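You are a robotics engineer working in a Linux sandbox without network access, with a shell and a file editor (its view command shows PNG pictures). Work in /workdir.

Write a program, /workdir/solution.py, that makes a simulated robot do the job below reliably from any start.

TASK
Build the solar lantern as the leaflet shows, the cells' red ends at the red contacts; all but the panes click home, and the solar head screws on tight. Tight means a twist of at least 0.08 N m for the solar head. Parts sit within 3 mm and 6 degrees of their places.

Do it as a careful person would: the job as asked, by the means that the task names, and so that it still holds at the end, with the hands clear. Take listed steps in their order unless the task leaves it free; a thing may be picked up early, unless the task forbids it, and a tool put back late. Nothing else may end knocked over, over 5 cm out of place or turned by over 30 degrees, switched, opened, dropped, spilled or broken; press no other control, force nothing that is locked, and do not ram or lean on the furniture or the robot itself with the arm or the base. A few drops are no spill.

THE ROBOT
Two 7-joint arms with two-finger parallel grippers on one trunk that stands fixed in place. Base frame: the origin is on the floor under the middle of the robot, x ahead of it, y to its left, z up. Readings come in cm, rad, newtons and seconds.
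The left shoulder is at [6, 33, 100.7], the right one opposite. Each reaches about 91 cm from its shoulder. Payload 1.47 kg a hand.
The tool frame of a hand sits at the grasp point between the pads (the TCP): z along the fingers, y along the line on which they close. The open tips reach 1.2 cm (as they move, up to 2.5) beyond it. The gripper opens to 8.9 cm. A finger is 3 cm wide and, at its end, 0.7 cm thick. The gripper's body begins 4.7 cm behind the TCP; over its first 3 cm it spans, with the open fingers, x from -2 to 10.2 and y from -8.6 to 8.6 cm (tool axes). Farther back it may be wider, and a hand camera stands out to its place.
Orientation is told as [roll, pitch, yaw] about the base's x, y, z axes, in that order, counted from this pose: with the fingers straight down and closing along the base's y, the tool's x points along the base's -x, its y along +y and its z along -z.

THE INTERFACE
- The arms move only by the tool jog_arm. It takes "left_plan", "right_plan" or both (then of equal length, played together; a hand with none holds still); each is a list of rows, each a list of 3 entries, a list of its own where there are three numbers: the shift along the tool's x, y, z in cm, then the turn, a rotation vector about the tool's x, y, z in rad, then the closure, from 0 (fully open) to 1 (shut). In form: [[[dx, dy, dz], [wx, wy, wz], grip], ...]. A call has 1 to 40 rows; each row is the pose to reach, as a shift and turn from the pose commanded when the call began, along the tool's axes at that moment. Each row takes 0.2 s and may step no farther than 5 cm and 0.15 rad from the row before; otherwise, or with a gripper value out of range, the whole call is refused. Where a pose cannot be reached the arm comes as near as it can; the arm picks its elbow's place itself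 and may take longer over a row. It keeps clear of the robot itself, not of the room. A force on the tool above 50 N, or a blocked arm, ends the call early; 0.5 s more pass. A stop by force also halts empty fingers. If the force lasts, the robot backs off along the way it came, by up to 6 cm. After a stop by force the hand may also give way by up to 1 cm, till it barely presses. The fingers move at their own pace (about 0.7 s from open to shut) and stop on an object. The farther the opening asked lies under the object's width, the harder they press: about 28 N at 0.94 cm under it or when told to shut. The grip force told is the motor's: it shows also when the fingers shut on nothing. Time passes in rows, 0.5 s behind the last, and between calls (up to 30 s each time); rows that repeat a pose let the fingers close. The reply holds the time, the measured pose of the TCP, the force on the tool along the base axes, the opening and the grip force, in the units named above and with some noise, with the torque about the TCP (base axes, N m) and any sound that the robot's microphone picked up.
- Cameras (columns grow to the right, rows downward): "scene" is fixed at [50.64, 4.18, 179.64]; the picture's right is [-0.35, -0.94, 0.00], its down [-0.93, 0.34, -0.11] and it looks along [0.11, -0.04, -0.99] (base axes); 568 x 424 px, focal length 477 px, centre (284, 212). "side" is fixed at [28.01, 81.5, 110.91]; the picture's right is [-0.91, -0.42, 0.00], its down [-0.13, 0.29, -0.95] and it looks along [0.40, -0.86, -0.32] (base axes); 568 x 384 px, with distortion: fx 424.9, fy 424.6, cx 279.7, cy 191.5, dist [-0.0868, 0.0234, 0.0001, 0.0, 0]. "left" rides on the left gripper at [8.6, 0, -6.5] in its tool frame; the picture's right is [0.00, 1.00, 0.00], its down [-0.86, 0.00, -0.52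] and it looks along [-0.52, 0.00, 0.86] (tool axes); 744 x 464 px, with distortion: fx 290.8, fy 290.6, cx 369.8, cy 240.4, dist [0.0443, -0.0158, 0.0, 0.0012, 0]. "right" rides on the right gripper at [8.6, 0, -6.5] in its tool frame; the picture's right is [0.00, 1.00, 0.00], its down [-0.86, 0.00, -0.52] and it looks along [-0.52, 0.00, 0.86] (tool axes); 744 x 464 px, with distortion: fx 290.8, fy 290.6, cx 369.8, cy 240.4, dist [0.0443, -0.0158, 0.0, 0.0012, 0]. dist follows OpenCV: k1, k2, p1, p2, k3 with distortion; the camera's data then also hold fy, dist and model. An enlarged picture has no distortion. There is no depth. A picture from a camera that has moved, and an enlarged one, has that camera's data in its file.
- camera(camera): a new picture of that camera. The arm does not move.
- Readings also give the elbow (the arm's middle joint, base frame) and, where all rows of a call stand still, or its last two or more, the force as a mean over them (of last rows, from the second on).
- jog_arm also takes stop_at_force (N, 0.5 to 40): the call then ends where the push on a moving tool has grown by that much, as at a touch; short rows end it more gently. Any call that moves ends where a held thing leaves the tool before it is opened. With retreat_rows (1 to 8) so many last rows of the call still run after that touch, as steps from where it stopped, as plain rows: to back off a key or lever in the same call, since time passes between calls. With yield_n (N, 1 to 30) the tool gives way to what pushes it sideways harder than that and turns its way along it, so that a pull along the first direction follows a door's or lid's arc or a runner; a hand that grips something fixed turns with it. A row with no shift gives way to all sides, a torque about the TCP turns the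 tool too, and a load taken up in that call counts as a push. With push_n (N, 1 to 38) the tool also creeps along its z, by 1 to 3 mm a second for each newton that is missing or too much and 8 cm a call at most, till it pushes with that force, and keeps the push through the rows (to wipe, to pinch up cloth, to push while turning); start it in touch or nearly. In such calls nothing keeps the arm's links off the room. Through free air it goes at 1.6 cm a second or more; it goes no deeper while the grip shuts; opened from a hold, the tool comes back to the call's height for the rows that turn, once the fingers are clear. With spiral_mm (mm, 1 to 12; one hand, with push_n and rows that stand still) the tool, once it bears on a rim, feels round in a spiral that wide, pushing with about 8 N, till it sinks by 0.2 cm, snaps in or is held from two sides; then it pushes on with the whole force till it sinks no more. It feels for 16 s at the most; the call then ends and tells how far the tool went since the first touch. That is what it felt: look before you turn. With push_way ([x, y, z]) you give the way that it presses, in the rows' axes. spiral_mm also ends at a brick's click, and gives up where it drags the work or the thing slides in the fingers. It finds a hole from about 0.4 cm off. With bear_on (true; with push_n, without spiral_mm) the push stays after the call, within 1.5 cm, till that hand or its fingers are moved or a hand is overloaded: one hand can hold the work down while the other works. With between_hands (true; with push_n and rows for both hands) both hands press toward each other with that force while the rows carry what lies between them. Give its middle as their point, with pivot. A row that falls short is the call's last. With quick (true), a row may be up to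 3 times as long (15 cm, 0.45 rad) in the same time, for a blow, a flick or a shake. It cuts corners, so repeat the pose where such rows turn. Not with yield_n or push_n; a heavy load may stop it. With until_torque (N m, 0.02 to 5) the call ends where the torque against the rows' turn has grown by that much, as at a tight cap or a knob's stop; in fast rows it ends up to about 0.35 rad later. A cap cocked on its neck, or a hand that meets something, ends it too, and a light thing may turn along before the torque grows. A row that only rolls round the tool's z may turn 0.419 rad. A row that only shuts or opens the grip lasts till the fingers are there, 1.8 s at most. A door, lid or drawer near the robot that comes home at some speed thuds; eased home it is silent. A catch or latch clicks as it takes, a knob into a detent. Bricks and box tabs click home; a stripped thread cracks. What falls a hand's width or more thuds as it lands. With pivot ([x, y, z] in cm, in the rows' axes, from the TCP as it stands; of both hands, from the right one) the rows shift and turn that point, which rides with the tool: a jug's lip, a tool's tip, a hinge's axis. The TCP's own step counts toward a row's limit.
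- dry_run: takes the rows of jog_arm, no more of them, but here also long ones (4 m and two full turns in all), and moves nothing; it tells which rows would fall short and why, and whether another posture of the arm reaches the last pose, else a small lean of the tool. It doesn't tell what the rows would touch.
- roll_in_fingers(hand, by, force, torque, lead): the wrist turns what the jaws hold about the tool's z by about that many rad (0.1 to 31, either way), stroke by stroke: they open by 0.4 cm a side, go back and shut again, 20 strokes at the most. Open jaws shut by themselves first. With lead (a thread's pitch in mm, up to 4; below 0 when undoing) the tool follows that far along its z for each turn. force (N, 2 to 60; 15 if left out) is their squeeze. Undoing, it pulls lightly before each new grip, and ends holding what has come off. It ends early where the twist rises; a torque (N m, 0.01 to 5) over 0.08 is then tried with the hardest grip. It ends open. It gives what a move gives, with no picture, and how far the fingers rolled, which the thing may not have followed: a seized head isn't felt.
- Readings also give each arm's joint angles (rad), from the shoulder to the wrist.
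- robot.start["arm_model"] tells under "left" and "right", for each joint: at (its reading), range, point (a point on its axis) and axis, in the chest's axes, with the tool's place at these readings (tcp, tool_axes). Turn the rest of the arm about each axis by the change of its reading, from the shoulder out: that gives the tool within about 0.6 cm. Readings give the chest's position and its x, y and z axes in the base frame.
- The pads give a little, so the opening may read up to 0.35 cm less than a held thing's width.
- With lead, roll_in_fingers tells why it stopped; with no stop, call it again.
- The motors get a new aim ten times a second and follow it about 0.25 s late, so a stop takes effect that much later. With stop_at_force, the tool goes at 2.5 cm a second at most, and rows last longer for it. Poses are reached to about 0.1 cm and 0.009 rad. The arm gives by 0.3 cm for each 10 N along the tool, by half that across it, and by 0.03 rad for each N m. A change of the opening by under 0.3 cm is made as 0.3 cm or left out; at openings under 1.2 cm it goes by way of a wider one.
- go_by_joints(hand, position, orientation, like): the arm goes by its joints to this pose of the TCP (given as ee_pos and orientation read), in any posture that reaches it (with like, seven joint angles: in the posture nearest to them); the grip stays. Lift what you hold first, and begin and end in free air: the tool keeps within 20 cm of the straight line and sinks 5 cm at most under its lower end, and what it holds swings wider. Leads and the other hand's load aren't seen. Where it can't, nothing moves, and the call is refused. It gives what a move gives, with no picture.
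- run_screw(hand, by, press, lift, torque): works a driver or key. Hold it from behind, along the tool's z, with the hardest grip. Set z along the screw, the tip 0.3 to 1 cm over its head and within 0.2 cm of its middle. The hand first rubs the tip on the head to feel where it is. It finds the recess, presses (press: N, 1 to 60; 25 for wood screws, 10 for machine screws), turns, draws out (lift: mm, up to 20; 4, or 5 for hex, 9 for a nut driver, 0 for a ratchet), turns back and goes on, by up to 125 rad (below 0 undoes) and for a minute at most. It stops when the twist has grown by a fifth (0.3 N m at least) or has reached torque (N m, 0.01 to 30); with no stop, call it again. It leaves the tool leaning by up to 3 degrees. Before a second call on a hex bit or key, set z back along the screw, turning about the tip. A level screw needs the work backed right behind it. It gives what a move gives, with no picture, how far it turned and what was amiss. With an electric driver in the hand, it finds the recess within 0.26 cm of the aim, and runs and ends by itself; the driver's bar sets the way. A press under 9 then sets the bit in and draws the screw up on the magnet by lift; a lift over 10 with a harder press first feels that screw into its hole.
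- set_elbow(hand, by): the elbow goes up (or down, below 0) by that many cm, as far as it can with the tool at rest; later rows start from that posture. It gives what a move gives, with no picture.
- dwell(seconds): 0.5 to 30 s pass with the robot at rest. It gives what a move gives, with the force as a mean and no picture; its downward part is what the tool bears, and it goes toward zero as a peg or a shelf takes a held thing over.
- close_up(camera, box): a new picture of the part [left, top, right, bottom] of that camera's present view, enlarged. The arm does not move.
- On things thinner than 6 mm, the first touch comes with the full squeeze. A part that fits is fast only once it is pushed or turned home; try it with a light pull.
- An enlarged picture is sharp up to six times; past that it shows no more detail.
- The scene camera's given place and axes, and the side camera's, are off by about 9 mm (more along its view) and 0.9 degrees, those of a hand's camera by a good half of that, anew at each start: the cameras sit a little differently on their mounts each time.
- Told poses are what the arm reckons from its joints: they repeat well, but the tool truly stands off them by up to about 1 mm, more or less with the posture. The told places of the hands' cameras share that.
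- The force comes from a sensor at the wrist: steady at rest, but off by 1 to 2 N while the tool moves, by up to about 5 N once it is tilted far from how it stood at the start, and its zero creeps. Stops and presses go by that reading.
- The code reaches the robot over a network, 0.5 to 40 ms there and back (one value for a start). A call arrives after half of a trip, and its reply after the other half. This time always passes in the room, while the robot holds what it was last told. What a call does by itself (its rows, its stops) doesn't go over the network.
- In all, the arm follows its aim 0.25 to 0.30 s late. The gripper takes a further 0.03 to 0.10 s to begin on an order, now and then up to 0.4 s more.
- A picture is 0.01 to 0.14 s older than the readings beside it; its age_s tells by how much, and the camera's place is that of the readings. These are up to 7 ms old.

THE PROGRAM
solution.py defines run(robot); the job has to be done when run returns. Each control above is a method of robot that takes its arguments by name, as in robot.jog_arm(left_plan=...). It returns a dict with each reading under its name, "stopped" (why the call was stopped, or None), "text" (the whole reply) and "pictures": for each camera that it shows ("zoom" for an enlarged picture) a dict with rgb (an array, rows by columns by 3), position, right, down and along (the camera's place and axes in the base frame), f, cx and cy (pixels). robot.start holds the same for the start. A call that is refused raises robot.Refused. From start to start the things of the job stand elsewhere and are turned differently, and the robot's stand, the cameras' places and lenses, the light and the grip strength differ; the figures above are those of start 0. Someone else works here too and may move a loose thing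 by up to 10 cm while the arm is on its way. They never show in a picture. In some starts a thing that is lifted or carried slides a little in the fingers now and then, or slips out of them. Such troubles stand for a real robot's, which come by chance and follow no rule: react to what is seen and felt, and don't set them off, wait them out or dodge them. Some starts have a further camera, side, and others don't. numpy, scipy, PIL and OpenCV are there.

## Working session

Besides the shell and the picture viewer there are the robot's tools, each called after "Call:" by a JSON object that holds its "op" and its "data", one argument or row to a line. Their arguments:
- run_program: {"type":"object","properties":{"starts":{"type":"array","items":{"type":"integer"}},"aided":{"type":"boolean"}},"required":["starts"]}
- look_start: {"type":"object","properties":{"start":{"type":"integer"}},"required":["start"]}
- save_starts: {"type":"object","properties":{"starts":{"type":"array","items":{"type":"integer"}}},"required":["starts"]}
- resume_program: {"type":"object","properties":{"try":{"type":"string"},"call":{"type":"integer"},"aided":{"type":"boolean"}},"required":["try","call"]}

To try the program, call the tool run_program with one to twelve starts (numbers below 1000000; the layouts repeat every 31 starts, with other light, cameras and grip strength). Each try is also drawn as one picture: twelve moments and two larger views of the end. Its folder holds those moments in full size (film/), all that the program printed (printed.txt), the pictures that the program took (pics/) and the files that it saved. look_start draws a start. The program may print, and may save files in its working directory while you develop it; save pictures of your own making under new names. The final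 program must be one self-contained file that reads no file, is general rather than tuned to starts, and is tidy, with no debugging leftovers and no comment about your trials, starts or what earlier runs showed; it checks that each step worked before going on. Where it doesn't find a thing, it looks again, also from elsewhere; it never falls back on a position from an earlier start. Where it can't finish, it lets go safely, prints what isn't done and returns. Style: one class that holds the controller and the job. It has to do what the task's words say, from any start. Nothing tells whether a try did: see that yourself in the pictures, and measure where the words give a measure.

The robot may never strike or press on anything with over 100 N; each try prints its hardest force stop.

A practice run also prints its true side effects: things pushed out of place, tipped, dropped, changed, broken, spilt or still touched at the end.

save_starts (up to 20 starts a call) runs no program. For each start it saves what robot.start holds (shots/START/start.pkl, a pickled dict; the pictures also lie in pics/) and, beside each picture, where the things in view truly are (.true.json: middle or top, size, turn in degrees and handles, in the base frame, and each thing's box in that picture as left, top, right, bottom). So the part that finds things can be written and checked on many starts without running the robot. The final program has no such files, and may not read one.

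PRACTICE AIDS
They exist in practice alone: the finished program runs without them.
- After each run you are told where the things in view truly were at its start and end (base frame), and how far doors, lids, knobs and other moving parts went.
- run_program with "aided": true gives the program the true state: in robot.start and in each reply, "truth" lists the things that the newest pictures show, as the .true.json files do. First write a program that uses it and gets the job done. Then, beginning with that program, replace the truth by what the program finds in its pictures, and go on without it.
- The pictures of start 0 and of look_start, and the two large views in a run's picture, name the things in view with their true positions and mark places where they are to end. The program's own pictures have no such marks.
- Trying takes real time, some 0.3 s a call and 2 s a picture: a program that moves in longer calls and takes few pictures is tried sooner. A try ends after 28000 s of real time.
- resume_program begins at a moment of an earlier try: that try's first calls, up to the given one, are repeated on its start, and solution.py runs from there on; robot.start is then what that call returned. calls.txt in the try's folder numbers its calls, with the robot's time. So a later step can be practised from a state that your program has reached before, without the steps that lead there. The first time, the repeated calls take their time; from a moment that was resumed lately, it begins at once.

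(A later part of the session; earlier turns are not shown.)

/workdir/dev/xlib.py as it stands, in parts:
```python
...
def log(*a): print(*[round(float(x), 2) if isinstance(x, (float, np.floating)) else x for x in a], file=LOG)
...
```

Call:
{"op": "run_program", "data": {
  "starts": [100,101,102,103,104,105],
  "aided": true
}}

```text
start 100: the program ran to its end; ended at 1948 s after 711 calls; force stops 0; side effects: none; picture: runs/030_start100/film.png
truly, at the start (base frame, cm): lantern base middle [67.5, -7.0, 75.8], turned -7.0 degrees; lantern pane middle [66.6, -20.9, 79.6], turned -1.0 degrees; lantern pane middle [66.6, -25.3, 79.6], turned -1.0 degrees; lantern pane middle [66.5, -29.7, 79.6], turned -1.0 degrees; lantern pane middle [66.4, -34.1, 79.6], turned -1.0 degrees; rechargeable cell middle [44.5, 17.6, 75.2], turned -76.0 degrees; rechargeable cell middle [48.6, 18.6, 75.2], turned -76.0 degrees; battery cover middle [47.8, -3.3, 74.9], turned 118.0 degrees; electric candle middle [54.9, 12.5, 75.7], turned 67.0 degrees; corner post middle [46.3, -24.3, 80.6], turned -52.0 degrees; corner post middle [49.3, -28.1, 80.6], turned -52.0 degrees; corner post middle [52.3, -31.9, 80.6], turned -52.0 degrees; corner post middle [55.2, -35.6, 80.6], turned -52.0 degrees; lantern roof middle [68.0, 22.1, 77.0], turned 105.0 degrees; solar head middle [63.1, 9.3, 75.1], turned -161.0 degrees; cell rest middle [46.6, 18.1, 74.4], turned -76.0 degrees
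truly, at the end (base frame, cm): lantern base middle [57.5, -4.6, 75.8], turned -18.0 degrees; lantern pane middle [61.9, -5.9, 82.7], turned 73.0 degrees; lantern pane middle [59.2, -20.1, 75.8], turned -1.0 degrees; lantern pane middle [56.2, -9.0, 82.7], turned -17.0 degrees; lantern pane middle [66.4, -34.1, 79.6], turned -1.0 degrees; rechargeable cell middle [44.5, 17.6, 75.2], turned -76.0 degrees; rechargeable cell middle [48.6, 18.6, 75.2], turned -76.0 degrees; battery cover middle [58.3, 7.4, 74.9], turned 107.0 degrees; electric candle middle [56.4, -6.0, 77.7], turned 103.0 degrees; corner post middle [60.5, -10.4, 82.1], turned -18.0 degrees; corner post middle [63.3, -1.6, 82.1], turned -107.0 degrees; corner post middle [51.8, -7.6, 82.1], turned -18.0 degrees; corner post middle [54.6, 1.2, 82.1], turned -108.0 degrees; lantern roof middle [57.5, -4.6, 90.1], turned 73.0 degrees; solar head middle [43.8, -32.0, 75.1], turned -54.0 degrees; post holder middle [50.8, -30.0, 75.1], turned -52.0 degrees
FAILED cell the fingers met something over the cell
FAILED battery cover the battery cover lies so that it cannot be taken to its place
FAILED candle the candle lies so that it cannot be taken to its place
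FAILED pane the pane is not to be seen
FAILED solar head the base is not to be seen

start 101: the program ran to its end; ended at 607 s after 284 calls; force stops 0; side effects: none; picture: runs/030_start101/film.png
truly, at the start (base frame, cm): lantern base middle [58.5, -1.7, 75.8], turned -93.0 degrees; lantern pane middle [58.1, -20.7, 79.6], turned 1.0 degrees; lantern pane middle [58.2, -25.1, 79.6], turned 1.0 degrees; lantern pane middle [58.2, -29.5, 79.6], turned 1.0 degrees; lantern pane middle [58.3, -33.9, 79.6], turned 1.0 degrees; rechargeable cell middle [45.5, 19.6, 75.2], turned -107.0 degrees; rechargeable cell middle [49.5, 18.4, 75.2], turned -107.0 degrees; battery cover middle [45.2, -2.2, 74.9], turned 65.0 degrees; electric candle middle [58.1, -13.8, 75.7], turned 9.0 degrees; corner post middle [46.5, -16.5, 80.6], turned -89.0 degrees; corner post middle [46.6, -21.3, 80.6], turned -89.0 degrees; corner post middle [46.6, -26.1, 80.6], turned -89.0 degrees; corner post middle [46.7, -30.9, 80.6], turned -89.0 degrees; lantern roof middle [69.7, 15.3, 77.0], turned 94.0 degrees; solar head middle [57.7, 30.2, 75.1], turned 175.0 degrees; cell rest middle [47.5, 19.0, 74.4], turned -107.0 degrees
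truly, at the end (base frame, cm): lantern base middle [58.6, -1.6, 75.8], turned -93.0 degrees; lantern pane middle [58.1, -20.7, 79.6], turned 1.0 degrees; lantern pane middle [58.2, -25.1, 79.6], turned 1.0 degrees; lantern pane middle [58.2, -29.5, 79.6], turned 1.0 degrees; lantern pane middle [58.3, -33.9, 79.6], turned 1.0 degrees; rechargeable cell middle [57.8, 11.1, 74.7], turned 1.0 degrees; rechargeable cell middle [49.4, 18.4, 75.2], turned -107.0 degrees; battery cover middle [47.0, 8.0, 74.9], turned 90.0 degrees; electric candle middle [45.3, -3.0, 75.7], turned 45.0 degrees; corner post middle [63.4, 2.8, 82.1], turned 177.0 degrees; corner post middle [62.9, -6.4, 82.1], turned 177.0 degrees; corner post middle [54.2, 3.2, 82.1], turned -93.0 degrees; corner post middle [57.6, -23.2, 77.2], turned -91.0 degrees; lantern roof middle [69.7, 15.3, 77.0], turned 94.0 degrees; solar head middle [57.7, 30.2, 75.1], turned 175.0 degrees; pane holder middle [58.2, -27.1, 75.2], turned -89.0 degrees
FAILED post the post lies so that it cannot be taken to its place

start 102: the program ran to its end; ended at 620 s after 259 calls; force stops 0; side effects: none; picture: runs/030_start102/film.png
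truly, at the start (base frame, cm): lantern base middle [67.9, 7.9, 75.8], turned -25.0 degrees; lantern pane middle [62.5, -19.6, 79.6], turned -1.0 degrees; lantern pane middle [62.4, -24.0, 79.6], turned -1.0 degrees; lantern pane middle [62.3, -28.4, 79.6], turned -1.0 degrees; lantern pane middle [62.2, -32.8, 79.6], turned -1.0 degrees; rechargeable cell middle [49.7, 12.0, 75.2], turned -86.0 degrees; rechargeable cell middle [53.9, 12.3, 75.2], turned -86.0 degrees; battery cover middle [50.9, -5.2, 74.9], turned -77.0 degrees; electric candle middle [61.6, -9.3, 75.7], turned 69.0 degrees; corner post middle [51.3, -22.2, 80.6], turned -92.0 degrees; corner post middle [51.2, -26.9, 80.6], turned -92.0 degrees; corner post middle [51.0, -31.7, 80.6], turned -92.0 degrees; corner post middle [50.9, -36.5, 80.6], turned -92.0 degrees; lantern roof middle [69.0, 35.3, 77.0], turned -13.0 degrees; solar head middle [51.5, 22.8, 75.1], turned 119.0 degrees; cell rest middle [51.8, 12.2, 74.4], turned -86.0 degrees
truly, at the end (base frame, cm): lantern base middle [53.9, 0.1, 75.8], turned 0.0 degrees; lantern pane middle [62.5, -19.6, 79.6], turned -1.0 degrees; lantern pane middle [62.4, -24.0, 79.6], turned -1.0 degrees; lantern pane middle [62.3, -28.4, 79.6], turned -1.0 degrees; lantern pane middle [62.2, -32.8, 79.6], turned -1.0 degrees; rechargeable cell middle [49.7, 12.0, 75.2], turned -86.0 degrees; rechargeable cell middle [54.0, -0.3, 76.3], turned -65.0 degrees; battery cover middle [56.7, 13.7, 75.6], turned -61.0 degrees; electric candle middle [66.2, 21.8, 75.7], turned 90.0 degrees; corner post middle [58.3, -6.9, 80.1], turned -172.0 degrees; corner post middle [51.2, -26.9, 80.6], turned -92.0 degrees; corner post middle [51.0, -31.7, 80.6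], turned -92.0 degrees; corner post middle [50.9, -36.5, 80.6], turned -92.0 degrees; lantern roof middle [69.0, 35.3, 77.0], turned -13.0 degrees; solar head middle [51.5, 22.8, 75.1], turned 119.0 degrees; pane holder middle [62.4, -26.0, 75.2], turned -91.0 degrees
FAILED cell the cell lies so that it cannot be taken to its place
FAILED battery cover the battery cover lies so that it cannot be taken to its place
FAILED post the post lies so that it cannot be taken to its place

start 103: the program ran to its end; ended at 594 s after 286 calls; force stops 0; side effects: none; picture: runs/030_start103/film.png
truly, at the start (base frame, cm): lantern base middle [61.7, -6.3, 75.8], turned 79.0 degrees; lantern pane middle [62.2, -24.0, 79.6], turned -9.0 degrees; lantern pane middle [61.5, -28.3, 79.6], turned -9.0 degrees; lantern pane middle [60.8, -32.7, 79.6], turned -9.0 degrees; lantern pane middle [60.2, -37.0, 79.6], turned -9.0 degrees; rechargeable cell middle [44.3, 16.0, 75.2], turned -81.0 degrees; rechargeable cell middle [48.5, 16.6, 75.2], turned -81.0 degrees; battery cover middle [45.1, 5.7, 74.9], turned 167.0 degrees; electric candle middle [44.9, -9.6, 75.7], turned -18.0 degrees; corner post middle [47.3, -18.4, 80.6], turned -91.0 degrees; corner post middle [47.2, -23.2, 80.6], turned -91.0 degrees; corner post middle [47.1, -28.0, 80.6], turned -91.0 degrees; corner post middle [47.1, -32.8, 80.6], turned -91.0 degrees; lantern roof middle [64.1, 15.3, 77.0], turned -26.0 degrees; solar head middle [64.1, 29.1, 75.1], turned -93.0 degrees; cell rest middle [46.4, 16.3, 74.4], turned -81.0 degrees
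truly, at the end (base frame, cm): lantern base middle [58.0, -4.8, 75.8], turned 0.0 degrees; lantern pane middle [62.2, -24.0, 79.6], turned -9.0 degrees; lantern pane middle [61.5, -28.3, 79.6], turned -9.0 degrees; lantern pane middle [60.8, -32.7, 79.6], turned -9.0 degrees; lantern pane middle [60.2, -37.0, 79.6], turned -9.0 degrees; rechargeable cell middle [19.6, -11.3, 5.3], turned -179.0 degrees; rechargeable cell middle [52.8, 10.5, 74.7], turned -58.0 degrees; battery cover middle [51.8, 29.2, 74.9], turned 135.0 degrees; electric candle middle [47.1, 5.9, 75.7], turned 90.0 degrees; corner post middle [48.1, -16.2, 77.0], turned -91.0 degrees; corner post middle [62.6, -9.4, 82.1], turned -90.0 degrees; corner post middle [62.5, -0.2, 82.1], turned -89.0 degrees; corner post middle [53.4, -9.5, 82.1], turned -90.0 degrees; lantern roof middle [64.1, 15.3, 77.0], turned -26.0 degrees; solar head middle [64.1, 29.1, 75.1], turned -93.0 degrees; pane holder middle [61.2, -30.3, 75.2], turned -99.0 degrees
FAILED post the post lies so that it cannot be taken to its place

start 104: the program ran to its end; ended at 1609 s after 627 calls; force stops 0; side effects: none; picture: runs/030_start104/film.png
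truly, at the start (base frame, cm): lantern base middle [54.9, 0.8, 75.8], turned 55.0 degrees; lantern pane middle [59.3, -19.9, 79.6], turned -5.0 degrees; lantern pane middle [58.9, -24.2, 79.6], turned -5.0 degrees; lantern pane middle [58.5, -28.6, 79.6], turned -5.0 degrees; lantern pane middle [58.2, -33.0, 79.6], turned -5.0 degrees; rechargeable cell middle [37.9, 12.3, 75.2], turned -91.0 degrees; rechargeable cell middle [42.1, 12.2, 75.2], turned -91.0 degrees; battery cover middle [40.7, -0.8, 74.9], turned -89.0 degrees; electric candle middle [38.7, -10.0, 75.7], turned -97.0 degrees; corner post middle [42.9, -24.7, 80.6], turned -119.0 degrees; corner post middle [40.6, -28.9, 80.6], turned -119.0 degrees; corner post middle [38.2, -33.1, 80.6], turned -119.0 degrees; corner post middle [35.9, -37.3, 80.6], turned -119.0 degrees; lantern roof middle [57.8, 24.7, 77.0], turned -115.0 degrees; solar head middle [41.5, 25.6, 75.1], turned -18.0 degrees; cell rest middle [40.0, 12.3, 74.4], turned -91.0 degrees
truly, at the end (base frame, cm): lantern base middle [55.0, 0.9, 75.8], turned 55.0 degrees; lantern pane middle [58.8, -1.9, 82.7], turned 55.0 degrees; lantern pane middle [57.6, 4.7, 82.7], turned -35.0 degrees; lantern pane middle [53.1, 1.0, 80.5], turned 8.0 degrees; lantern pane middle [52.4, -2.9, 84.6], turned -35.0 degrees; rechargeable cell middle [45.9, -9.7, 74.7], turned -45.0 degrees; rechargeable cell middle [45.9, 8.0, 74.7], turned -170.0 degrees; battery cover middle [55.0, 0.6, 78.5], turned -122.0 degrees; electric candle middle [39.2, 0.9, 75.7], turned 45.0 degrees; corner post middle [61.4, 2.0, 82.1], turned -34.0 degrees; corner post middle [56.2, -5.6, 82.1], turned -125.0 degrees; corner post middle [53.9, 7.3, 82.1],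 turned -125.0 degrees; corner post middle [48.6, -0.3, 82.1], turned -35.0 degrees; lantern roof middle [59.8, 23.9, 77.0], turned 113.0 degrees; solar head middle [41.5, 25.6, 75.1], turned -18.0 degrees; cell rest middle [39.9, 12.3, 74.4], turned -91.0 degrees
FAILED battery cover the battery cover lies so that it cannot be taken to its place
FAILED pane the pane does not go in
FAILED roof the roof is not between the pads

start 105: the program ran to its end; ended at 1194 s after 511 calls; force stops 0; side effects: none; picture: runs/030_start105/film.png
truly, at the start (base frame, cm): lantern base middle [52.2, -9.3, 75.8], turned -12.0 degrees; lantern pane middle [49.8, -24.1, 79.6], turned 10.0 degrees; lantern pane middle [50.6, -28.4, 79.6], turned 10.0 degrees; lantern pane middle [51.4, -32.8, 79.6], turned 10.0 degrees; lantern pane middle [52.2, -37.1, 79.6], turned 10.0 degrees; rechargeable cell middle [35.2, 15.2, 75.2], turned -101.0 degrees; rechargeable cell middle [39.3, 14.3, 75.2], turned -101.0 degrees; battery cover middle [36.3, -0.3, 74.9], turned -2.0 degrees; electric candle middle [55.7, 5.3, 75.7], turned -51.0 degrees; corner post middle [36.1, -22.2, 80.6], turned -90.0 degrees; corner post middle [36.2, -27.0, 80.6], turned -90.0 degrees; corner post middle [36.2, -31.8, 80.6], turned -90.0 degrees; corner post middle [36.2, -36.6, 80.6], turned -90.0 degrees; lantern roof middle [61.4, 20.0, 77.0], turned -78.0 degrees; solar head middle [38.2, 27.1, 75.1], turned -74.0 degrees; pane holder middle [51.0, -30.4, 75.2], turned -80.0 degrees
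truly, at the end (base frame, cm): lantern base middle [52.3, -9.3, 75.8], turned -31.0 degrees; lantern pane middle [56.3, -11.6, 82.7], turned 59.0 degrees; lantern pane middle [54.7, -5.3, 82.7], turned -31.0 degrees; lantern pane middle [50.0, -13.2, 82.7], turned -31.0 degrees; lantern pane middle [48.4, -6.8, 82.7], turned 59.0 degrees; rechargeable cell middle [52.9, -8.2, 76.3], turned 50.0 degrees; rechargeable cell middle [39.3, 14.4, 75.2], turned -100.0 degrees; battery cover middle [38.8, -0.1, 74.9], turned 0.0 degrees; electric candle middle [54.3, 4.0, 75.7], turned 45.0 degrees; corner post middle [58.6, -7.7, 82.1], turned -121.0 degrees; corner post middle [53.9, -15.6, 82.1], turned 149.0 degrees; corner post middle [50.8, -3.0, 82.1], turned -31.0 degrees; corner post middle [46.0, -10.9, 82.1], turned -121.0 degrees; lantern roof middle [52.3, -9.3, 90.1], turned -121.0 degrees; solar head middle [52.3, -9.3, 93.0], turned 54.0 degrees; post holder middle [36.2, -29.4, 75.1], turned -90.0 degrees
FAILED cell the cell lies so that it cannot be taken to its place
```

```bash
cd /workdir; cat > ev.sh <<'EOF'
#!/bin/bash
# ev.sh RUN: events of all starts of a batch
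for d in /workdir/runs/$(printf %03d $1)_start*; do echo "== ${d##*start}"; awk '/^PICK/{p=$2" "$3} /MISHAP|seek f/{sub(/MISHAP [0-9.]* /,""); print "  ["p"]" substr($0,1,130)} /spiral [a-z]* \[/{s=s" "$2} /^  touch/{t++} END{print "  touches",t,"spirals",s}' $d/log.txt | uniq | head -${N:-12}; done
EOF
N=45 ./ev.sh 30 | sed 's/battery //g; s/lies so that it cannot be taken to its place/NOPLAN/; s/rechargeable //; s/array//' | grep -v " dropped"
```

```text
== 100
  [base right]  stopped (right hand): the held thing left the tool; the commanded pose is now the measured one
  [base right]  seek found [60.82 -5.15 75.26] [-0. -0.  1.]  ('lantern base', ([60.6, -5. , 75.8]))
  [cell left]  the fingers met something over the cell
  [cell left]  MISHAP FAILED
  [cover]  MISHAP INJECT ('cover', 0) 0.85 [59.2   3.76 84.85] call 156
  [cover]  seek found [58.77  6.09 74.31] [ 0.25  0.1  -0.96]  ('cover', ([58.3,  6. , 76.2]))
  [cover]  the cover NOPLAN
  [cover]  MISHAP FAILED
  [candle left]  MISHAP INJECT ('candle', 0) 0.96 [55.65 -2.73 86.18] call 193
  [candle left]  seek found [57.18 -6.74 77.19] [-0.56 -0.81  0.14]  ('electric candle', ([57. , -6.6, 77.7]))
  [candle left]  the candle NOPLAN
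  [candle left]  MISHAP FAILED
  [post right]  MISHAP INJECT ('post', 1) 0.39 [ 49.93 -26.04  93.7 ] call 250
  [post right]  seek found [ 49.83 -25.92  81.61] [-0. -0.  1.]  ('corner post', ([ 49.7, -25.8,  82.2]))
  [pane right]  MISHAP INJECT ('pane', 1) 0.73 [ 60.44 -15.63  98.36] call 354
  [pane right]  seek found [ 59.44 -20.33  75.12] [ 0.02  1.   -0.  ]  ('lantern pane', ([ 59.2, -20.1,  75.8]))
  [pane right]  the pane is not in its seat
  [pane right]  the pane is not to be seen
  [pane right]  MISHAP FAILED
  [roof left]  MISHAP INJECT ('roof', 0) 0.41 [67.45 17.39 97.54] call 513
  [roof left]  seek found [66.55 15.89 77.77] [0.07 0.14 0.99]  ('lantern roof', ([66.4, 15.9, 78.2]))
  [solar head]  MISHAP INJECT ('solar head', 0) 0.55 [55.24  7.55 97.22] call 554
  [solar head]  seek found [54.95  7.59 75.73] [-0.28  0.18  0.94]  ('solar head', ([54.8,  7.6, 76.2]))
  [solar head]  the base is not where it was
  [solar head]  the base is not to be seen
  [solar head]  MISHAP FAILED
  touches 8 spirals 
== 101
  [cell left]  MISHAP INJECT ('cell', 0) 0.31 [45.83 19.   84.27] call 46
  [cell left]  seek found [49.54 38.23 74.91] [ 0.93 -0.36 -0.  ]  ('cell', ([49.4, 38.4, 74.7]))
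  [cell left]  MISHAP none: recovered cell
  [cover]  MISHAP INJECT ('cover', 0) 0.46 [48.59 -2.74 84.92] call 89
  [cover]  seek found [46.77 -1.92 75.15] [-0.  0.  1.]  ('cover', ([46.9, -1.8, 74.9]))
  [cover]  MISHAP none: recovered cover
  [candle right]  MISHAP INJECT ('candle', 0) 0.38 [ 56.26 -12.24  84.93] call 132
  [candle right]  seek found [ 53.   -15.85  75.91] [ 0.85  0.53 -0.  ]  ('electric candle', ([ 53.2, -15.8,  75.7]))
  [candle right]  the candle is not where it was
  [candle right]  seek found [46.67 -1.63 75.91] [-0.71  0.7  -0.  ]  ('electric candle', ([46.8, -1.5, 75.7]))
  [candle right]  MISHAP none: recovered candle
  [post right]  MISHAP INJECT ('post', 3) 0.56 [ 49.84 -23.3   94.11] call 258
  [post right]  seek found [ 57.37 -23.32  78.06] [-0.99 -0.02 -0.16]  ('corner post', ([ 57.6, -23.2,  77.2]))
  [post right]  the post NOPLAN
  [post right]  MISHAP FAILED
  touches 3 spirals 
== 102
  [cell left]  MISHAP INJECT ('cell', 0) 0.89 [54.4   0.55 84.28] call 100
  [cell left]  seek found [53.97 -0.33 76.28] [ 0.41 -0.91 -0.  ]  ('cell', ([54. , -0.3, 76.3]))
  [cell left]  the cell NOPLAN
  [cell left]  MISHAP FAILED
  [cover]  MISHAP INJECT ('cover', 0) 0.73 [57.14 13.79 85.01] call 137
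  [cover]  seek found [56.89 14.27 74.24] [-0.14  0.01 -0.99]  ('cover', ([57.1, 14.4, 75.6]))
  [cover]  the cover NOPLAN
  [cover]  MISHAP FAILED
  [candle left]  MISHAP INJECT ('candle', 0) 0.39 [59.31 19.77 85.26] call 174
  [candle left]  seek found [79.39 -0.59 75.9 ] [-0.69 -0.72 -0.  ]  ('electric candle', ([79.5, -0.6, 75.7]))
  [candle right]  MISHAP none: recovered candle
  [post right]  MISHAP INJECT ('post', 0) 0.92 [58.3  -6.93 93.97] call 232
  [post right]  seek found [58.19 -6.92 80.6 ] [-0.   -0.01 -1.  ]  ('corner post', ([58.3, -6.9, 80.1]))
  [post right]  the post NOPLAN
  [post right]  MISHAP FAILED
  touches  spirals 
== 103
  [cell left]  MISHAP INJECT ('cell', 0) 0.5 [52.97 10.34 85.21] call 66
  [cell left]  seek found [52.8  10.52 75.02] [ 0.53 -0.85 -0.  ]  ('cell', ([52.8, 10.5, 74.7]))
  [cell left]  MISHAP none: recovered cell
  [cover]  MISHAP INJECT ('cover', 0) 0.52 [49.99  1.9  85.6 ] call 110
  [cover]  seek found [47.54  2.51 75.27] [0. 0. 1.]  ('cover', ([47.5,  2.6, 74.9]))
  [cover]  MISHAP none: recovered cover
  [candle right]  MISHAP INJECT ('candle', 0) 0.66 [50.99 -5.57 85.07] call 154
  [candle right]  seek found [44.26 -2.11 76.03] [-1.    0.05  0.  ]  ('electric candle', ([44.3, -2.1, 75.7]))
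  [candle right]  MISHAP none: recovered candle
  [post right]  MISHAP INJECT ('post', 0) 0.47 [ 51.37 -16.33  94.62] call 197
  [post right]  seek found [ 48.05 -16.27  77.23] [-1.    0.02 -0.  ]  ('corner post', ([ 48.1, -16.2,  77. ]))
  [post right]  the post NOPLAN
  [post right]  MISHAP FAILED
  touches 3 spirals 
== 104
  [cell left]  MISHAP INJECT ('cell', 0) 0.69 [50.56  5.13 84.98] call 52
  [cell left]  seek found [45.96  8.02 74.71] [-0.98 -0.18 -0.  ]  ('cell', ([45.9,  8. , 74.7]))
  [cell left]  MISHAP none: recovered cell
  [cover]  MISHAP INJECT ('cover', 0) 0.96 [54.22  0.63 84.62] call 96
  [cover]  seek found [54.07  0.85 77.1 ] [-0.01 -0.   -1.  ]  ('cover', ([54.1,  0.9, 78.5]))
  [cover]  the cover NOPLAN
  [cover]  MISHAP FAILED
  [candle right]  MISHAP INJECT ('candle', 0) 0.33 [ 28.88 -17.46 113.95] call 133
  [candle right]  seek found [ 29.55 -17.07  75.71] [ 0.07 -1.   -0.  ]  ('electric candle', ([ 29.6, -17.1,  75.7]))
  [candle right]  MISHAP none: recovered candle
  [post right]  MISHAP INJECT ('post', 0) 0.31 [ 44.22 -24.27  93.57] call 217
  [post right]  seek found [ 44.2  -24.34  82.17] [ 0. -0.  1.]  ('corner post', ([ 44.3, -24.4,  82.2]))
  [pane right]  MISHAP INJECT ('pane', 2) 0.99 [ 52.51  -3.46 101.4 ] call 378
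  [pane right]  the pane is not to be seen
  [pane right]  seek found [ 40.73 -47.21  77.12] [-1.    0.03  0.03]  ('post holder', ([ 39.4, -31. ,  75.1]))
  [pane right]  the pane does not go in
  [pane right]  MISHAP FAILED
  [roof left]  MISHAP INJECT ('roof', 0) 0.84 [56.72  6.13 98.16] call 570
  [roof left]  seek found [59.72 23.82 81.64] [-0.02  0.01  1.  ]  ('lantern roof', ([59.8, 23.9, 77. ]))
  [roof left]  the roof is not where it was
  [roof left]  seek found [59.77 23.65 81.73] [-0.02 -0.03  1.  ]  ('lantern roof', ([59.8, 23.9, 77. ]))
  [roof left]  the roof is not between the pads
  [roof left]  seek found [59.7  23.91 81.72] [-0.04  0.02  1.  ]  ('lantern roof', ([59.8, 23.9, 77. ]))
  [roof left]  the roof is not between the pads
  [roof left]  MISHAP FAILED
  touches 15 spirals  post
== 105
  [cell left]  MISHAP INJECT ('cell', 0) 0.95 [51.86 -6.08 84.68] call 60
  [cell left]  seek found [52.63 -8.17 76.17] [0.36 0.93 0.  ]  ('cell', ([52.5, -8.1, 76.3]))
  [cell left]  the cell NOPLAN
  [cell left]  MISHAP FAILED
  [cover]  MISHAP INJECT ('cover', 0) 0.33 [37.24 -0.3  84.73] call 98
  [cover]  seek found [37.29 -0.4  74.96] [0. 0. 1.]  ('cover', ([37.2, -0.5, 74.9]))
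  [cover]  MISHAP none: recovered cover
  [candle right]  MISHAP INJECT ('candle', 0) 0.47 [55.33  2.35 84.62] call 141
  [candle right]  seek found [52.68 13.7  75.72] [ 0.71 -0.71 -0.  ]  ('electric candle', ([52.7, 13.5, 75.7]))
  [candle left]  MISHAP none: recovered candle
  [post right]  MISHAP INJECT ('post', 2) 0.45 [ 42.93 -27.16  99.57] call 249
  [post right]  seek found [ 42.61 -27.86  80.05] [0.01 0.09 1.  ]  ('corner post', ([ 42.6, -27.3,  80.1]))
  [post right]  the post is not where it was
  [post right]  seek found [ 42.66 -27.04  80.08] [0.   0.01 1.  ]  ('corner post', ([ 42.6, -27.3,  80.1]))
  [pane right]  MISHAP INJECT ('pane', 3) 0.55 [ 52.89 -26.4  101.27] call 402
  [pane right]  seek found [ 49.61 -21.2   76.38] [ 0.55 -0.81  0.2 ]  ('lantern pane', ([ 49.5, -21.3,  76.5]))
  [roof left]  MISHAP INJECT ('roof', 0) 0.44 [61.06 14.07 98.15] call 443
  [roof left]  seek found [60.02 15.59 77.01] [ 0. -0.  1.]  ('lantern roof', ([60.1, 15.5, 77. ]))
  [solar head]  MISHAP INJECT ('solar head', 0) 0.36 [36.42 26.03 88.8 ] call 483
  [solar head]  seek found [36.18 25.44 75.12] [ 0. -0.  1.]  ('solar head', ([36.3, 25.3, 75.1]))
  touches 10 spirals 
```

```bash
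cd /workdir; grep -h SURVEY runs/030*/log.txt runs/02[1-3]*/log.txt | cut -c1-110; grep -n "fit\|STEP\|MISHAP" runs/030_start100/log.txt | sed -n 1,30p | cut -c1-150
```

```text
SURVEY 73.49 [-0.57  0.16 -0.08 -0.18 -0.63 -0.06] [ 0.09 -0.41  0.95  0.68 -0.36  0.5 ] [('base', array([67.6
SURVEY 74.22 [ 0.22 -0.15 -0.39 -0.11  0.32 -0.02] [-0.07 -0.42 -0.87 -0.14 -1.01 -0.04] [('base', array([58.4
SURVEY 74.21 [ 0.36 -0.3  -0.52 -1.04  0.52  0.44] [-0.1  -0.38 -0.72 -0.13 -0.1  -0.15] [('base', array([67.8
SURVEY 74.34 [ 0.18 -0.38  0.62 -0.33 -1.03 -1.25] [ 0.15  0.2   0.16 -0.35  0.05 -0.28] [('base', array([61.6
SURVEY 74.03 [-0.06 -0.2  -0.34 -0.46  0.17 -0.02] [-0.05 -0.46  0.5  -0.01 -0.09  0.28] [('base', array([54.8
SURVEY 74.03 [-0.59  0.22  1.08 -0.54  0.21 -0.06] [ 0.01 -0.75 -0.23 -0.67 -0.25  0.28] [('base', array([52.2
SURVEY 74.03 [-0.14 -0.04  0.17 -0.74  0.07  0.75] [-0.22 -0.12  0.11 -0.4   0.09 -0.23] [('base', array([52.1
SURVEY 73.81 [-0.01 -0.09 -0.11 -0.19  0.4   0.62] [-0.6  -0.02 -0.54  0.06  0.12  0.95] [('base', array([67.1
SURVEY 73.94 [-0.43 -0.25  0.39 -0.51 -0.32  0.28] [ 0.18 -0.53 -0.87 -0.05  0.31 -0.05] [('base', array([68.1
SURVEY 74.12 [ 0.02 -0.33  0.44 -0.25  0.59  0.62] [ 0.28 -0.25  0.36 -0.4  -0.02  0.04] [('base', array([68.7
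SURVEY 74.08 [ 0.03  0.24 -1.14  0.03 -0.65  0.85] [ 0.27 -0.6   1.17 -0.78  0.41  0.07] [('base', array([74.2
SURVEY 73.77 [ 0.22 -0.03  0.26 -0.9  -0.3  -1.08] [ 0.3  -0.26 -0.1   0.35 -0.23  0.68] [('base', array([71.1
SURVEY 73.99 [-0.07 -0.21 -1.3  -0.47  0.35 -0.31] [-0.16 -0.1   0.74 -0.27 -0.35  0.03] [('base', array([73.7
SURVEY 73.92 [-0.02 -0.48 -1.17  0.65 -0.61  2.09] [-0.18  0.16 -0.19 -1.28  0.65 -0.7 ] [('base', array([58.2
SURVEY 73.97 [-0.27 -0.39 -0.81 -0.74 -0.63 -0.29] [ 0.12 -0.4   0.31 -0.94  0.17  0.38] [('base', array([69.0
SURVEY 73.92 [-0.15  0.41  0.79 -0.38 -0.44  0.01] [-0.49 -0.28  0.34  0.03  0.3   0.47] [('base', array([65.1
SURVEY 74.03 [ 0.59 -0.56 -0.23  0.31  0.05 -0.13] [ 0.45 -0.16 -0.82 -0.12 -0.19  0.12] [('base', array([65.8
SURVEY 74.02 [-0.17  0.03 -0.51 -0.9  -0.16  0.21] [ 0.23 -0.52 -0.73 -0.59 -0.02 -0.3 ] [('base', array([63.9
SURVEY 74.17 [-0.09  0.07 -1.22 -0.56 -0.63 -0.59] [ 0.58 -0.58  0.14  0.06  0.39  0.31] [('base', array([63.4
SURVEY 74.39 [-0.17 -0.09 -0.92 -1.29 -0.11  0.82] [-0.01 -0.53 -1.33  0.29 -0.1  -0.14] [('base', array([69.1
SURVEY 74.19 [ 0.26  0.12 -0.77 -0.9   0.42  0.39] [-0.46  0.93 -0.1  -1.15  0.13 -0.19] [('base', array([79.2
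SURVEY 74.3 [-0.24 -0.29 -0.85  0.68 -1.24 -0.67] [-0.22  0.2  -0.4  -0.56 -0.06  0.51] [('base', array([68.41
SURVEY 73.98 [ 0.34  0.09  0.89 -0.25  0.88  0.58] [-0.63 -0.12  0.39 -0.1   0.28  0.37] [('base', array([79.0
SURVEY 73.96 [ 0.44 -0.02 -1.13 -0.93 -0.15  0.22] [-0.15 -0.26  0.6  -0.25  0.33 -0.15] [('base', array([68.5
SURVEY 73.89 [-0.14  0.18  0.32 -0.63  0.05  0.36] [ 0.35  0.12 -0.05 -0.88  0.37  0.11] [('base', array([ 69.
SURVEY 73.9 [ 0.17 -0.38 -0.41 -0.82  0.54 -0.64] [-0.26 -0.35  0.32 -0.98 -0.65  0.13] [('base', array([71.9,
SURVEY 74.17 [-0.07 -0.13 -1.03 -1.48 -0.12 -0.36] [ 0.34 -0.29 -0.03 -0.32  0.36  0.41] [('base', array([65.7
SURVEY 74.3 [-0.46  0.09  0.27  0.05  0.75 -0.26] [-0.08 -0.57 -0.53 -0.37 -0.27  0.61] [('base', array([67.15
SURVEY 74.08 [-0.46  0.11 -0.84 -0.1   0.15 -0.04] [ 0.03 -0.24 -1.69  0.77 -0.87 -0.05] [('base', array([69.0
SURVEY 73.94 [ 0.28  0.    0.02 -0.56 -0.5  -0.12] [ 0.6  -0.2   0.05 -0.16 -0.1  -0.45] [('base', array([70.9
SURVEY 74.16 [-0.13 -0.25 -0.95 -0.07 -0.69 -0.06] [-0.29  0.05  0.54  0.55 -0.21  0.68] [('base', array([75.5
SURVEY 74.44 [ 0.04 -0.14  0.3  -1.08  0.16  0.17] [-0.56  0.28 -0.48 -0.   -0.1   0.41] [('base', array([74.2
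SURVEY 74.11 [ 0.52  0.07  0.63 -0.54  0.16  0.52] [-0.1   0.43 -0.06 -0.43 -0.57 -0.59] [('base', array([73.8
1:STEP 0 survey 
50:STEP 33 prepare_site 
55:      fit battery cover [14] [-0.13  0.11  0.04  0.    0.    0.  ] 0.75
63:      fit battery cover [15] [ 0.06 -0.    0.02 -0.   -0.   -0.02] 0.89
64:      fit battery cover [15] [ 0.06 -0.    0.02 -0.01 -0.   -0.02] 0.89
69:      fit battery cover [16] [0.02 0.04 0.09 0.   0.   0.  ] 0.74
76:      fit base [17] [ 0.06 -0.03 -0.02 -0.    0.    0.  ] 0.95
83:  MISHAP 165.8 stopped (right hand): the held thing left the tool; the commanded pose is now the measured one
96:      fit base [22] [ 0.07  0.05  0.02 -0.    0.    0.  ] 0.95
104:      fit base [23] [ 0.04 -0.01  0.01  0.   -0.   -0.  ] 0.87
105:      fit base [23] [ 0.04 -0.01  0.01  0.   -0.   -0.  ] 0.87
110:      fit base [24] [-0.05  0.04 -0.04 -0.    0.    0.  ] 0.95
111:STEP 88 fit_part cell
118:      fit cell [25] [ 0.03 -0.08  0.09 -0.    0.    0.01] 0.94
122:  MISHAP 222.5 the fingers met something over the cell
129:      fit cell [26] [ 0.03  0.01 -0.01 -0.    0.   -0.  ] 0.94
133:  MISHAP 233.6 the fingers met something over the cell
165:      fit cell [30] [-0.02 -0.01  0.01 -0.    0.    0.  ] 0.94
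169:  MISHAP 264.6 the fingers met something over the cell
200:      fit cell [34] [-0.    0.01  0.01 -0.    0.   -0.  ] 0.94
204:  MISHAP 293.8 the fingers met something over the cell
205:  MISHAP FAILED
206:STEP 143 fit_part battery cover
212:      fit battery cover [35] [-0.01  0.03 -0.03  0.    0.    0.  ] 0.88
221:  MISHAP INJECT ('battery cover', 0) 0.85 [59.2   3.76 84.85] call 156
222:  MISHAP 313.9 dropped
240:  MISHAP 327.7 the battery cover lies so that it cannot be taken to its place
267:  MISHAP 350.0 the battery cover lies so that it cannot be taken to its place
291:  MISHAP 377.2 the battery cover lies so that it cannot be taken to its place
292:  MISHAP FAILED
```

```bash
cd /workdir; grep -n "not in its seat" runs/030_start100/log.txt | head; awk '/STEP/{n++} {print NR": "$0}' runs/030_start100/log.txt | grep -B32 -A22 "not in its seat" | head -62 | cut -c1-170; grep -B8 -A3 "the base is not where" runs/030_start100/log.txt | cut -c1-150
```

```text
652:  MISHAP 829.9 the pane is not in its seat
620:     375 798s go_b l [ 47.16   6.63 107.52] F [0.9 0.  0.2] w 8.89 j3 0.02  
621:       fit base [92] [-0.01 -0.14  0.1  -0.   -0.   -0.  ] 0.81
622:       fit pane [91, 92] [ 0.   0.  -0.1  0.   0.  -0. ] 0.56
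623:       fit pane [91, 92] [-0.    0.   -0.11  0.    0.   -0.  ] 0.56
624:   align pane [-0.15  0.08  0.13 -0.   -0.01  0.  ]
625:     377 802s jog_ r [57.98 -9.39 98.12] F [0.1 0.3 0.2] w 0.28 j3 0.0  
626:       fit base [93] [-0.03 -0.02  0.    0.    0.    0.  ] 0.82
627:       fit base [94] [ 0.01 -0.12  0.1  -0.   -0.   -0.  ] 0.8
628:       fit pane [93, 94] [-0.02 -0.    0.02  0.    0.   -0.  ] 0.61
629:       fit pane [93, 94] [-0.02 -0.    0.02  0.    0.   -0.  ] 0.61
630:   align pane [ 0.08  0.05  0.02 -0.   -0.01  0.  ]
631:     380 807s jog_ r [58.01 -9.52 98.06] F [-0.1  0.4 -0.1] w 0.28 j3 0.0  
632:       fit base [95] [ 0.01  0.   -0.    0.   -0.    0.  ] 0.82
633:       fit base [96] [-0.   -0.12  0.1  -0.   -0.   -0.  ] 0.8
634:       fit pane [95, 96] [ 0.01 -0.   -0.01  0.    0.   -0.  ] 0.58
635:       fit pane [95, 96] [ 0.01 -0.   -0.02  0.    0.   -0.  ] 0.58
636:   align pane [-0.   -0.13 -0.02 -0.    0.   -0.  ]
637:     383 813s jog_ r [57.97 -9.37 98.08] F [0.  0.3 0.1] w 0.28 j3 0.01  
638:       fit base [97] [ 0.02  0.    0.02 -0.   -0.   -0.  ] 0.82
639:       fit base [98] [-0.02 -0.12  0.08 -0.   -0.   -0.  ] 0.81
640:       fit pane [97, 98] [-0.02  0.    0.03  0.   -0.   -0.  ] 0.61
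641:       fit pane [97, 98] [-0.02  0.    0.03  0.   -0.   -0.  ] 0.61
642:   align pane [-0.    0.09 -0.02  0.   -0.   -0.  ]
643:     386 819s jog_ r [57.9  -9.48 98.15] F [-0.1  0.2 -0.1] w 0.28 j3 0.0  
644:     387 828s jog_ r [57.93 -9.45 87.49] F [ 0.4 -0.1  0.9] w 0.28 j3 0.01 {'stop_at_force': 4} ['stopped in row 39 (right hand): touch']
645:   touch pane [-0.06 -0.02  0.69]
646:     388 828s jog_ r [57.88 -9.47 87.44] F [ 0.1  0.4 -0.1] w 1.01 j3 0.01  
647:     389 830s jog_ r [57.88 -9.46 91.51] F [0.1 0.1 0. ] w 1.01 j3 0.01  
648:       fit base [99] [ 0.02 -0.03  0.02 -0.   -0.   -0.  ] 0.81
649:       fit base [100] [-0.06 -0.11  0.08 -0.   -0.   -0.  ] 0.83
650:       fit pane [100] [0.   0.   0.69 0.   0.   0.  ] 0.91
651:   placed pane [0.   0.   0.69 0.   0.   0.  ]
652:   MISHAP 829.9 the pane is not in its seat
653:     392 836s jog_ r [57.87 -9.5  94.5 ] F [-0.1  0.3  0.2] w 1.01 j3 0.01  
654:   seek pane [58.1  -9.57 77.13]
655:     393 840s go_b l [ 42.02  35.99 105.03] F [ 0.5 -0.8  0.4] w 8.89 j3 -0.01  
656:     394 842s go_b r [ 58.36 -14.74 100.22] F [-0.1  0.2  0.3] w 1.01 j3 -0.04  
657:     395 844s jog_ r [ 58.36 -14.76 100.2 ] F [-0.2  0.4  0.1] w 8.89 j3 -0.04  
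658:     397 849s go_b r [ 54.4   -5.94 100.24] F [0.2 0.2 0.2] w 8.89 j3 0.05  
659:     399 852s go_b r [ 62.91  -7.43 100.21] F [-0.3  0.1  0.3] w 8.89 j3 -0.01  
660:       fit pane rack [103] [ 0.03  0.22  0.12 -0.   -0.   -0.  ] 0.99
661:       cand pane [52.15  0.33 73.66] 0.25 0.25
662:       cand pane [ 61.38 -11.55  73.67] 0.25 0.2
663:       cand pane [69.53 -1.83 73.66] 0.08 0.2
664:       cand pane [70.94  7.49 73.66] 0.08 0.16
665:       any pane askew [83.34 -6.56 92.02] [-0.02  0.99 -0.11] 0.19 0.42
666:       any pane askew [82.1  -6.62 92.11] [ 0.01  0.99 -0.12] 0.27 0.36
667:       any pane askew [ 57.31 -11.51  79.93] [-0.01 -0.24 -0.97] 0.48 0.4
668:       any pane askew [ 60.23 -11.54  83.12] [-0.09  0.43  0.9 ] 0.5 0.37
669:       any pane askew [ 61.48 -11.55  83.17] [ 0.15 -0.45 -0.88] 0.44 0.34
670:       any pane askew [ 61.21 -11.42  83.92] [-0.55  0.42  0.73] 0.47 0.32
671:       any pane askew [ 60.62 -11.62  83.23] [ 0.59 -0.39 -0.71] 0.42 0.36
672:       any pane askew [83.62  1.11 92.79] [-0.08 -0.88 -0.48] 0.26 0.37
673:       any pane stowed [ 67.02 -29.43  78.87] [0.03 0.07 1.  ] 0.19 -0.0
674:       any pane stowed [ 66.94 -25.36  79.29] [-0.04  0.07  1.  ] 0.18 -0.0
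  align solar head [ 0.02 -0.04  0.06  0.01 -0.    0.  ]
    578 1379s jog_ r [58.09 -4.9  94.82] F [-0.2 -0.2  0.3] w 5.35 j3 0.04 {'stop_at_force': 4} ['stopped in row 10 (right hand): touch']
  touch solar head [ 0.   -0.01  0.58]
    579 1427s roll r [57.65 -4.64 94.52] F [ 0.2 -0.1  0. ] w 6.68 j3 0.1 {'by': 14, 'lead': 4.0, 'force': 30, 'torque': 0.15} ['fingers rolled: 9.32'
    580 1464s roll r [57.68 -4.66 95.8 ] F [ 0.2 -0.2 -0.5] w 5.32 j3 0.66 {'by': -14, 'lead': -4.0, 'force': 30} ['fingers rolled: -9.774', 'strokes:
    581 1465s jog_ r [57.68 -4.66 95.79] F [ 0.  -0.2 -0.5] w 5.32 j3 0.66  
    582 1466s jog_ r [57.74 -4.58 96.99] F [ 0.4 -0.1 -0.4] w 5.32 j3 0.66  
      fit base [160] [-0.23  0.56 -0.    0.    0.   -0.08] 0.14
  MISHAP 1465.9 the base is not where it was
    584 1469s jog_ r [57.62 -4.61 99.98] F [ 0.4  0.1 -0.5] w 5.32 j3 0.67  
      fit solar head [161] [-0.03  0.02  0.03  0.    0.    0.  ] 0.18
      fit solar head [161] [ 0.25  0.    0.46 -0.01 -0.02 -0.  ] 0.9
```

```bash
cd /workdir; grep "on its seat" runs/030_start100/log.txt | head -3;  for d in runs/02[23]_start* runs/030_start105; do grep -A6 " roll " $d/log.txt | grep "fit base\| roll " | cut -c1-330 | sed 's/{.*}//; s/F \[.*j3//' | tr '\n' ' ' | sed 's/  */ /g' | cut -c1-260; echo; done | head -24
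```

```text
      any post on its seat [62.71  0.01 82.03] [ 0.   -0.06  1.  ] 0.25 0.0
      any pane on its seat [58.29 -9.49 82.24] [ 0.09 -0.03  1.  ] 0.4 -0.0
      any pane on its seat [57.83 -9.6  82.74] [0.11 0.01 0.99] 0.72 0.15
 369 747s roll l [56.02 1.12 94.51] 0.44 ['fingers rolled: 9.425', 'strokes: 5', 'stopped: the twist at the wrist rose to the torque asked for'] fit base [87] [ 0.21 -0.12 0.02 -0. 0.01 -0.09] 0.88 


 388 757s roll l [58.37 -3.53 94.67] 0.18 ['fingers rolled: 9.303', 'strokes: 6', 'stopped: the twist at the wrist rose to the torque asked for'] fit base [92] [ 0.02 -0.01 0.01 -0. 0. -0. ] 0.04 

 373 736s roll l [58.69 -5.16 94.62] 0.14 ['fingers rolled: 9.233', 'strokes: 6', 'stopped: the twist at the wrist rose to the torque asked for'] fit base [91] [ 0.36 -0.31 -0. 0. 0. -0.08] 0.14 


 344 701s roll l [57.16 -1.85 94.78] 0.2 ['fingers rolled: 9.32', 'strokes: 6', 'stopped: the twist at the wrist rose to the torque asked for'] fit base [78] [ 0.31 -0.01 0.02 -0. -0. -0.1 ] 0.13 

 371 726s roll l [58.12 -4.99 95.13] 0.16 ['fingers rolled: 9.338', 'strokes: 6', 'stopped: the twist at the wrist rose to the torque asked for'] fit base [85] [ 0.28 0.23 0. -0. 0. -0.08] 0.15 


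 407 800s roll l [56.79 -2.59 95.02] 0.17 ['fingers rolled: 9.146', 'strokes: 6', 'stopped: the twist at the wrist rose to the torque asked for'] fit base [93] [ 0.25 -0.01 -0. 0. 0. -0.09] 0.22 

 387 740s roll l [59.1 -1.07 94.76] 0.42 ['fingers rolled: 8.552', 'strokes: 5', 'stopped: the twist at the wrist rose to the torque asked for'] fit base [87] [-0.12 -0.05 -0.01 0. 0. -0.08] 0.93 


 361 735s roll l [59.06 -6.42 94.79] 0.15 ['fingers rolled: 9.32', 'strokes: 6', 'stopped: the twist at the wrist rose to the torque asked for'] fit base [88] [ 0.45 -0.6 -0.01 0. -0. -0.01] 0.09 

 359 728s roll l [56.27 -7.95 94.34] 0.15 ['fingers rolled: 9.146', 'strokes: 6', 'stopped: the twist at the wrist rose to the torque asked for'] fit base [83] [-0.07 0.02 -0. -0. 0. -0.01] 0.15 

 369 764s roll l [55.87 0.4 94.88] 0.05 ['fingers rolled: 9.564', 'strokes: 6', 'stopped: the twist at the wrist rose to the torque asked for'] fit base [91] [ 0. 0.01 -0.05 0. -0. 0. ] 0.1 
```

```bash
cd /workdir; python3 - <<'EOF'
import glob,re
for d in sorted(glob.glob('runs/0[23]*_start*/log.txt')):
    L=open(d).read().splitlines()
    for i,l in enumerate(L):
        if l.startswith('  touch solar'):
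            z0=float(re.findall(r'\[([^\]]*)\]',L[i-1])[0].split()[2]); h=float(l.split('[')[1].rstrip(']').split()[2])
            r=[x for x in L[i:i+4] if ' roll ' in x]
            if r:
                z1=float(re.findall(r'\[([^\]]*)\]',r[0])[0].split()[2]); pl=[x for x in L[i:i+14] if 'placed' in x or 'fit solar' in x]
                print(d.split('/')[1],'touch',h,'end',round(z1-z0+h,2),re.findall(r'rolled: ([\d.]*)',r[0]),re.findall(r"stopped: (.{40})",r[0]),[p.strip()[:70] for p in pl[:1]])
EOF
grep -h " roll " runs/030_start100/log.txt | cut -c1-600
```

```text
020_start34 touch 0.61 end 0.1 ['9.704'] ['the twist at the wrist rose to the torqu'] ['fit solar head [91] [ 0.14  0.1   0.01 -0.    0.    0.  ] 0.9']
020_start37 touch 0.55 end 0.52 ['9.128'] ['the twist at the wrist rose to the torqu'] ['fit solar head [88] [-0.34  0.53 -0.05 -0.    0.    0.  ] 0.89']
021_start43 touch 0.59 end 0.33 ['9.477'] ['the twist at the wrist rose to the torqu'] ['fit solar head [81] [ 0.52  0.45 -0.04  0.    0.    0.  ] 0.9']
021_start46 touch 0.6 end 0.09 ['9.442'] ['the twist at the wrist rose to the torqu'] ['fit solar head [84] [-0.02  0.03 -0.04  0.   -0.    0.  ] 0.92']
021_start48 touch 0.56 end 0.07 ['9.111'] ['the twist at the wrist rose to the torqu'] ['fit solar head [133] [-0.1  -0.01 -0.03 -0.   -0.    0.  ] 0.9']
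021_start51 touch 0.56 end 0.06 ['9.739'] ['the twist at the wrist rose to the torqu'] ['fit solar head [88] [-0.06  0.42 -0.05 -0.   -0.   -0.  ] 0.88']
022_start53 touch 0.59 end 0.0 ['9.425'] ['the twist at the wrist rose to the torqu'] ['fit solar head [87] [ 0.02  0.01 -0.05  0.    0.    0.  ] 0.8']
022_start55 touch 0.57 end 0.1 ['9.303'] ['the twist at the wrist rose to the torqu'] ['fit solar head [92] [-0.11  0.55 -0.01  0.    0.   -0.  ] 0.84']
022_start56 touch 0.53 end -0.03 ['9.233'] ['the twist at the wrist rose to the torqu'] ['fit solar head [91] [-0.02 -0.01 -0.07  0.   -0.    0.  ] 0.9']
022_start58 touch 0.57 end -0.05 ['9.32'] ['the twist at the wrist rose to the torqu'] ['fit solar head [78] [-0.07  0.21 -0.02  0.    0.    0.  ] 0.84']
022_start59 touch 0.6 end 0.04 ['9.338'] ['the twist at the wrist rose to the torqu'] ['fit solar head [85] [-0.09  0.06 -0.03 -0.    0.   -0.  ] 0.86']
022_start61 touch 0.58 end 0.08 ['9.146'] ['the twist at the wrist rose to the torqu'] ['fit solar head [93] [-0.03  0.03 -0.04  0.    0.   -0.  ] 0.88']
022_start62 touch 0.53 end 0.08 ['8.552'] ['the twist at the wrist rose to the torqu'] ['fit solar head [87] [ 0.02  0.02 -0.05  0.   -0.    0.  ] 0.94']
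023_start64 touch 0.53 end 0.22 ['9.32'] ['the twist at the wrist rose to the torqu'] ['fit solar head [88] [ 0.11  0.4  -0.08  0.    0.    0.  ] 0.92']
023_start65 touch 0.52 end 0.03 ['9.146'] ['the twist at the wrist rose to the torqu'] ['fit solar head [83] [-0.03  0.05 -0.04  0.    0.    0.  ] 0.95']
023_start66 touch 0.56 end 0.13 ['9.564'] ['the twist at the wrist rose to the torqu'] ['fit solar head [91] [-0.22  0.41  0.04 -0.    0.   -0.  ] 0.83']
023_start75 touch 0.54 end 0.06 ['9.233'] ['the twist at the wrist rose to the torqu'] ['fit solar head [89] [ 0.01  0.02 -0.06  0.    0.    0.  ] 0.86']
023_start76 touch 0.58 end 0.1 ['9.32'] ['the twist at the wrist rose to the torqu'] ['fit solar head [93] [-0.04 -0.05 -0.05  0.    0.   -0.  ] 0.87']
023_start78 touch 0.52 end 0.0 ['9.146'] ['the twist at the wrist rose to the torqu'] ['fit solar head [113] [ 0.16  0.15 -0.12  0.    0.    0.  ] 0.88']
023_start81 touch 0.55 end 0.13 ['9.146'] ['the twist at the wrist rose to the torqu'] ['fit solar head [93] [-0.02  0.27 -0.08 -0.    0.    0.  ] 0.89']
023_start83 touch 0.54 end -0.01 ['9.425'] ['the twist at the wrist rose to the torqu'] ['fit solar head [90] [-0.07  0.12 -0.09 -0.   -0.    0.  ] 0.84']
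030_start100 touch 0.58 end 0.28 ['9.32'] ['the twist at the wrist rose to the torqu'] ['fit solar head [161] [-0.03  0.02  0.03  0.    0.    0.  ] 0.18']
030_start105 touch 0.59 end 0.08 ['9.582'] ['the twist at the wrist rose to the torqu'] ['fit solar head [127] [-0.04 -0.02 -0.03  0.    0.   -0.  ] 0.91']
    579 1427s roll r [57.65 -4.64 94.52] F [ 0.2 -0.1  0. ] w 6.68 j3 0.1 {'by': 14, 'lead': 4.0, 'force': 30, 'torque': 0.15} ['fingers rolled: 9.32', 'strokes: 6', 'stopped: the twist at the wrist rose to the torque asked for']
    580 1464s roll r [57.68 -4.66 95.8 ] F [ 0.2 -0.2 -0.5] w 5.32 j3 0.66 {'by': -14, 'lead': -4.0, 'force': 30} ['fingers rolled: -9.774', 'strokes: 4', 'stopped: it has come off its thread and is still held']
```

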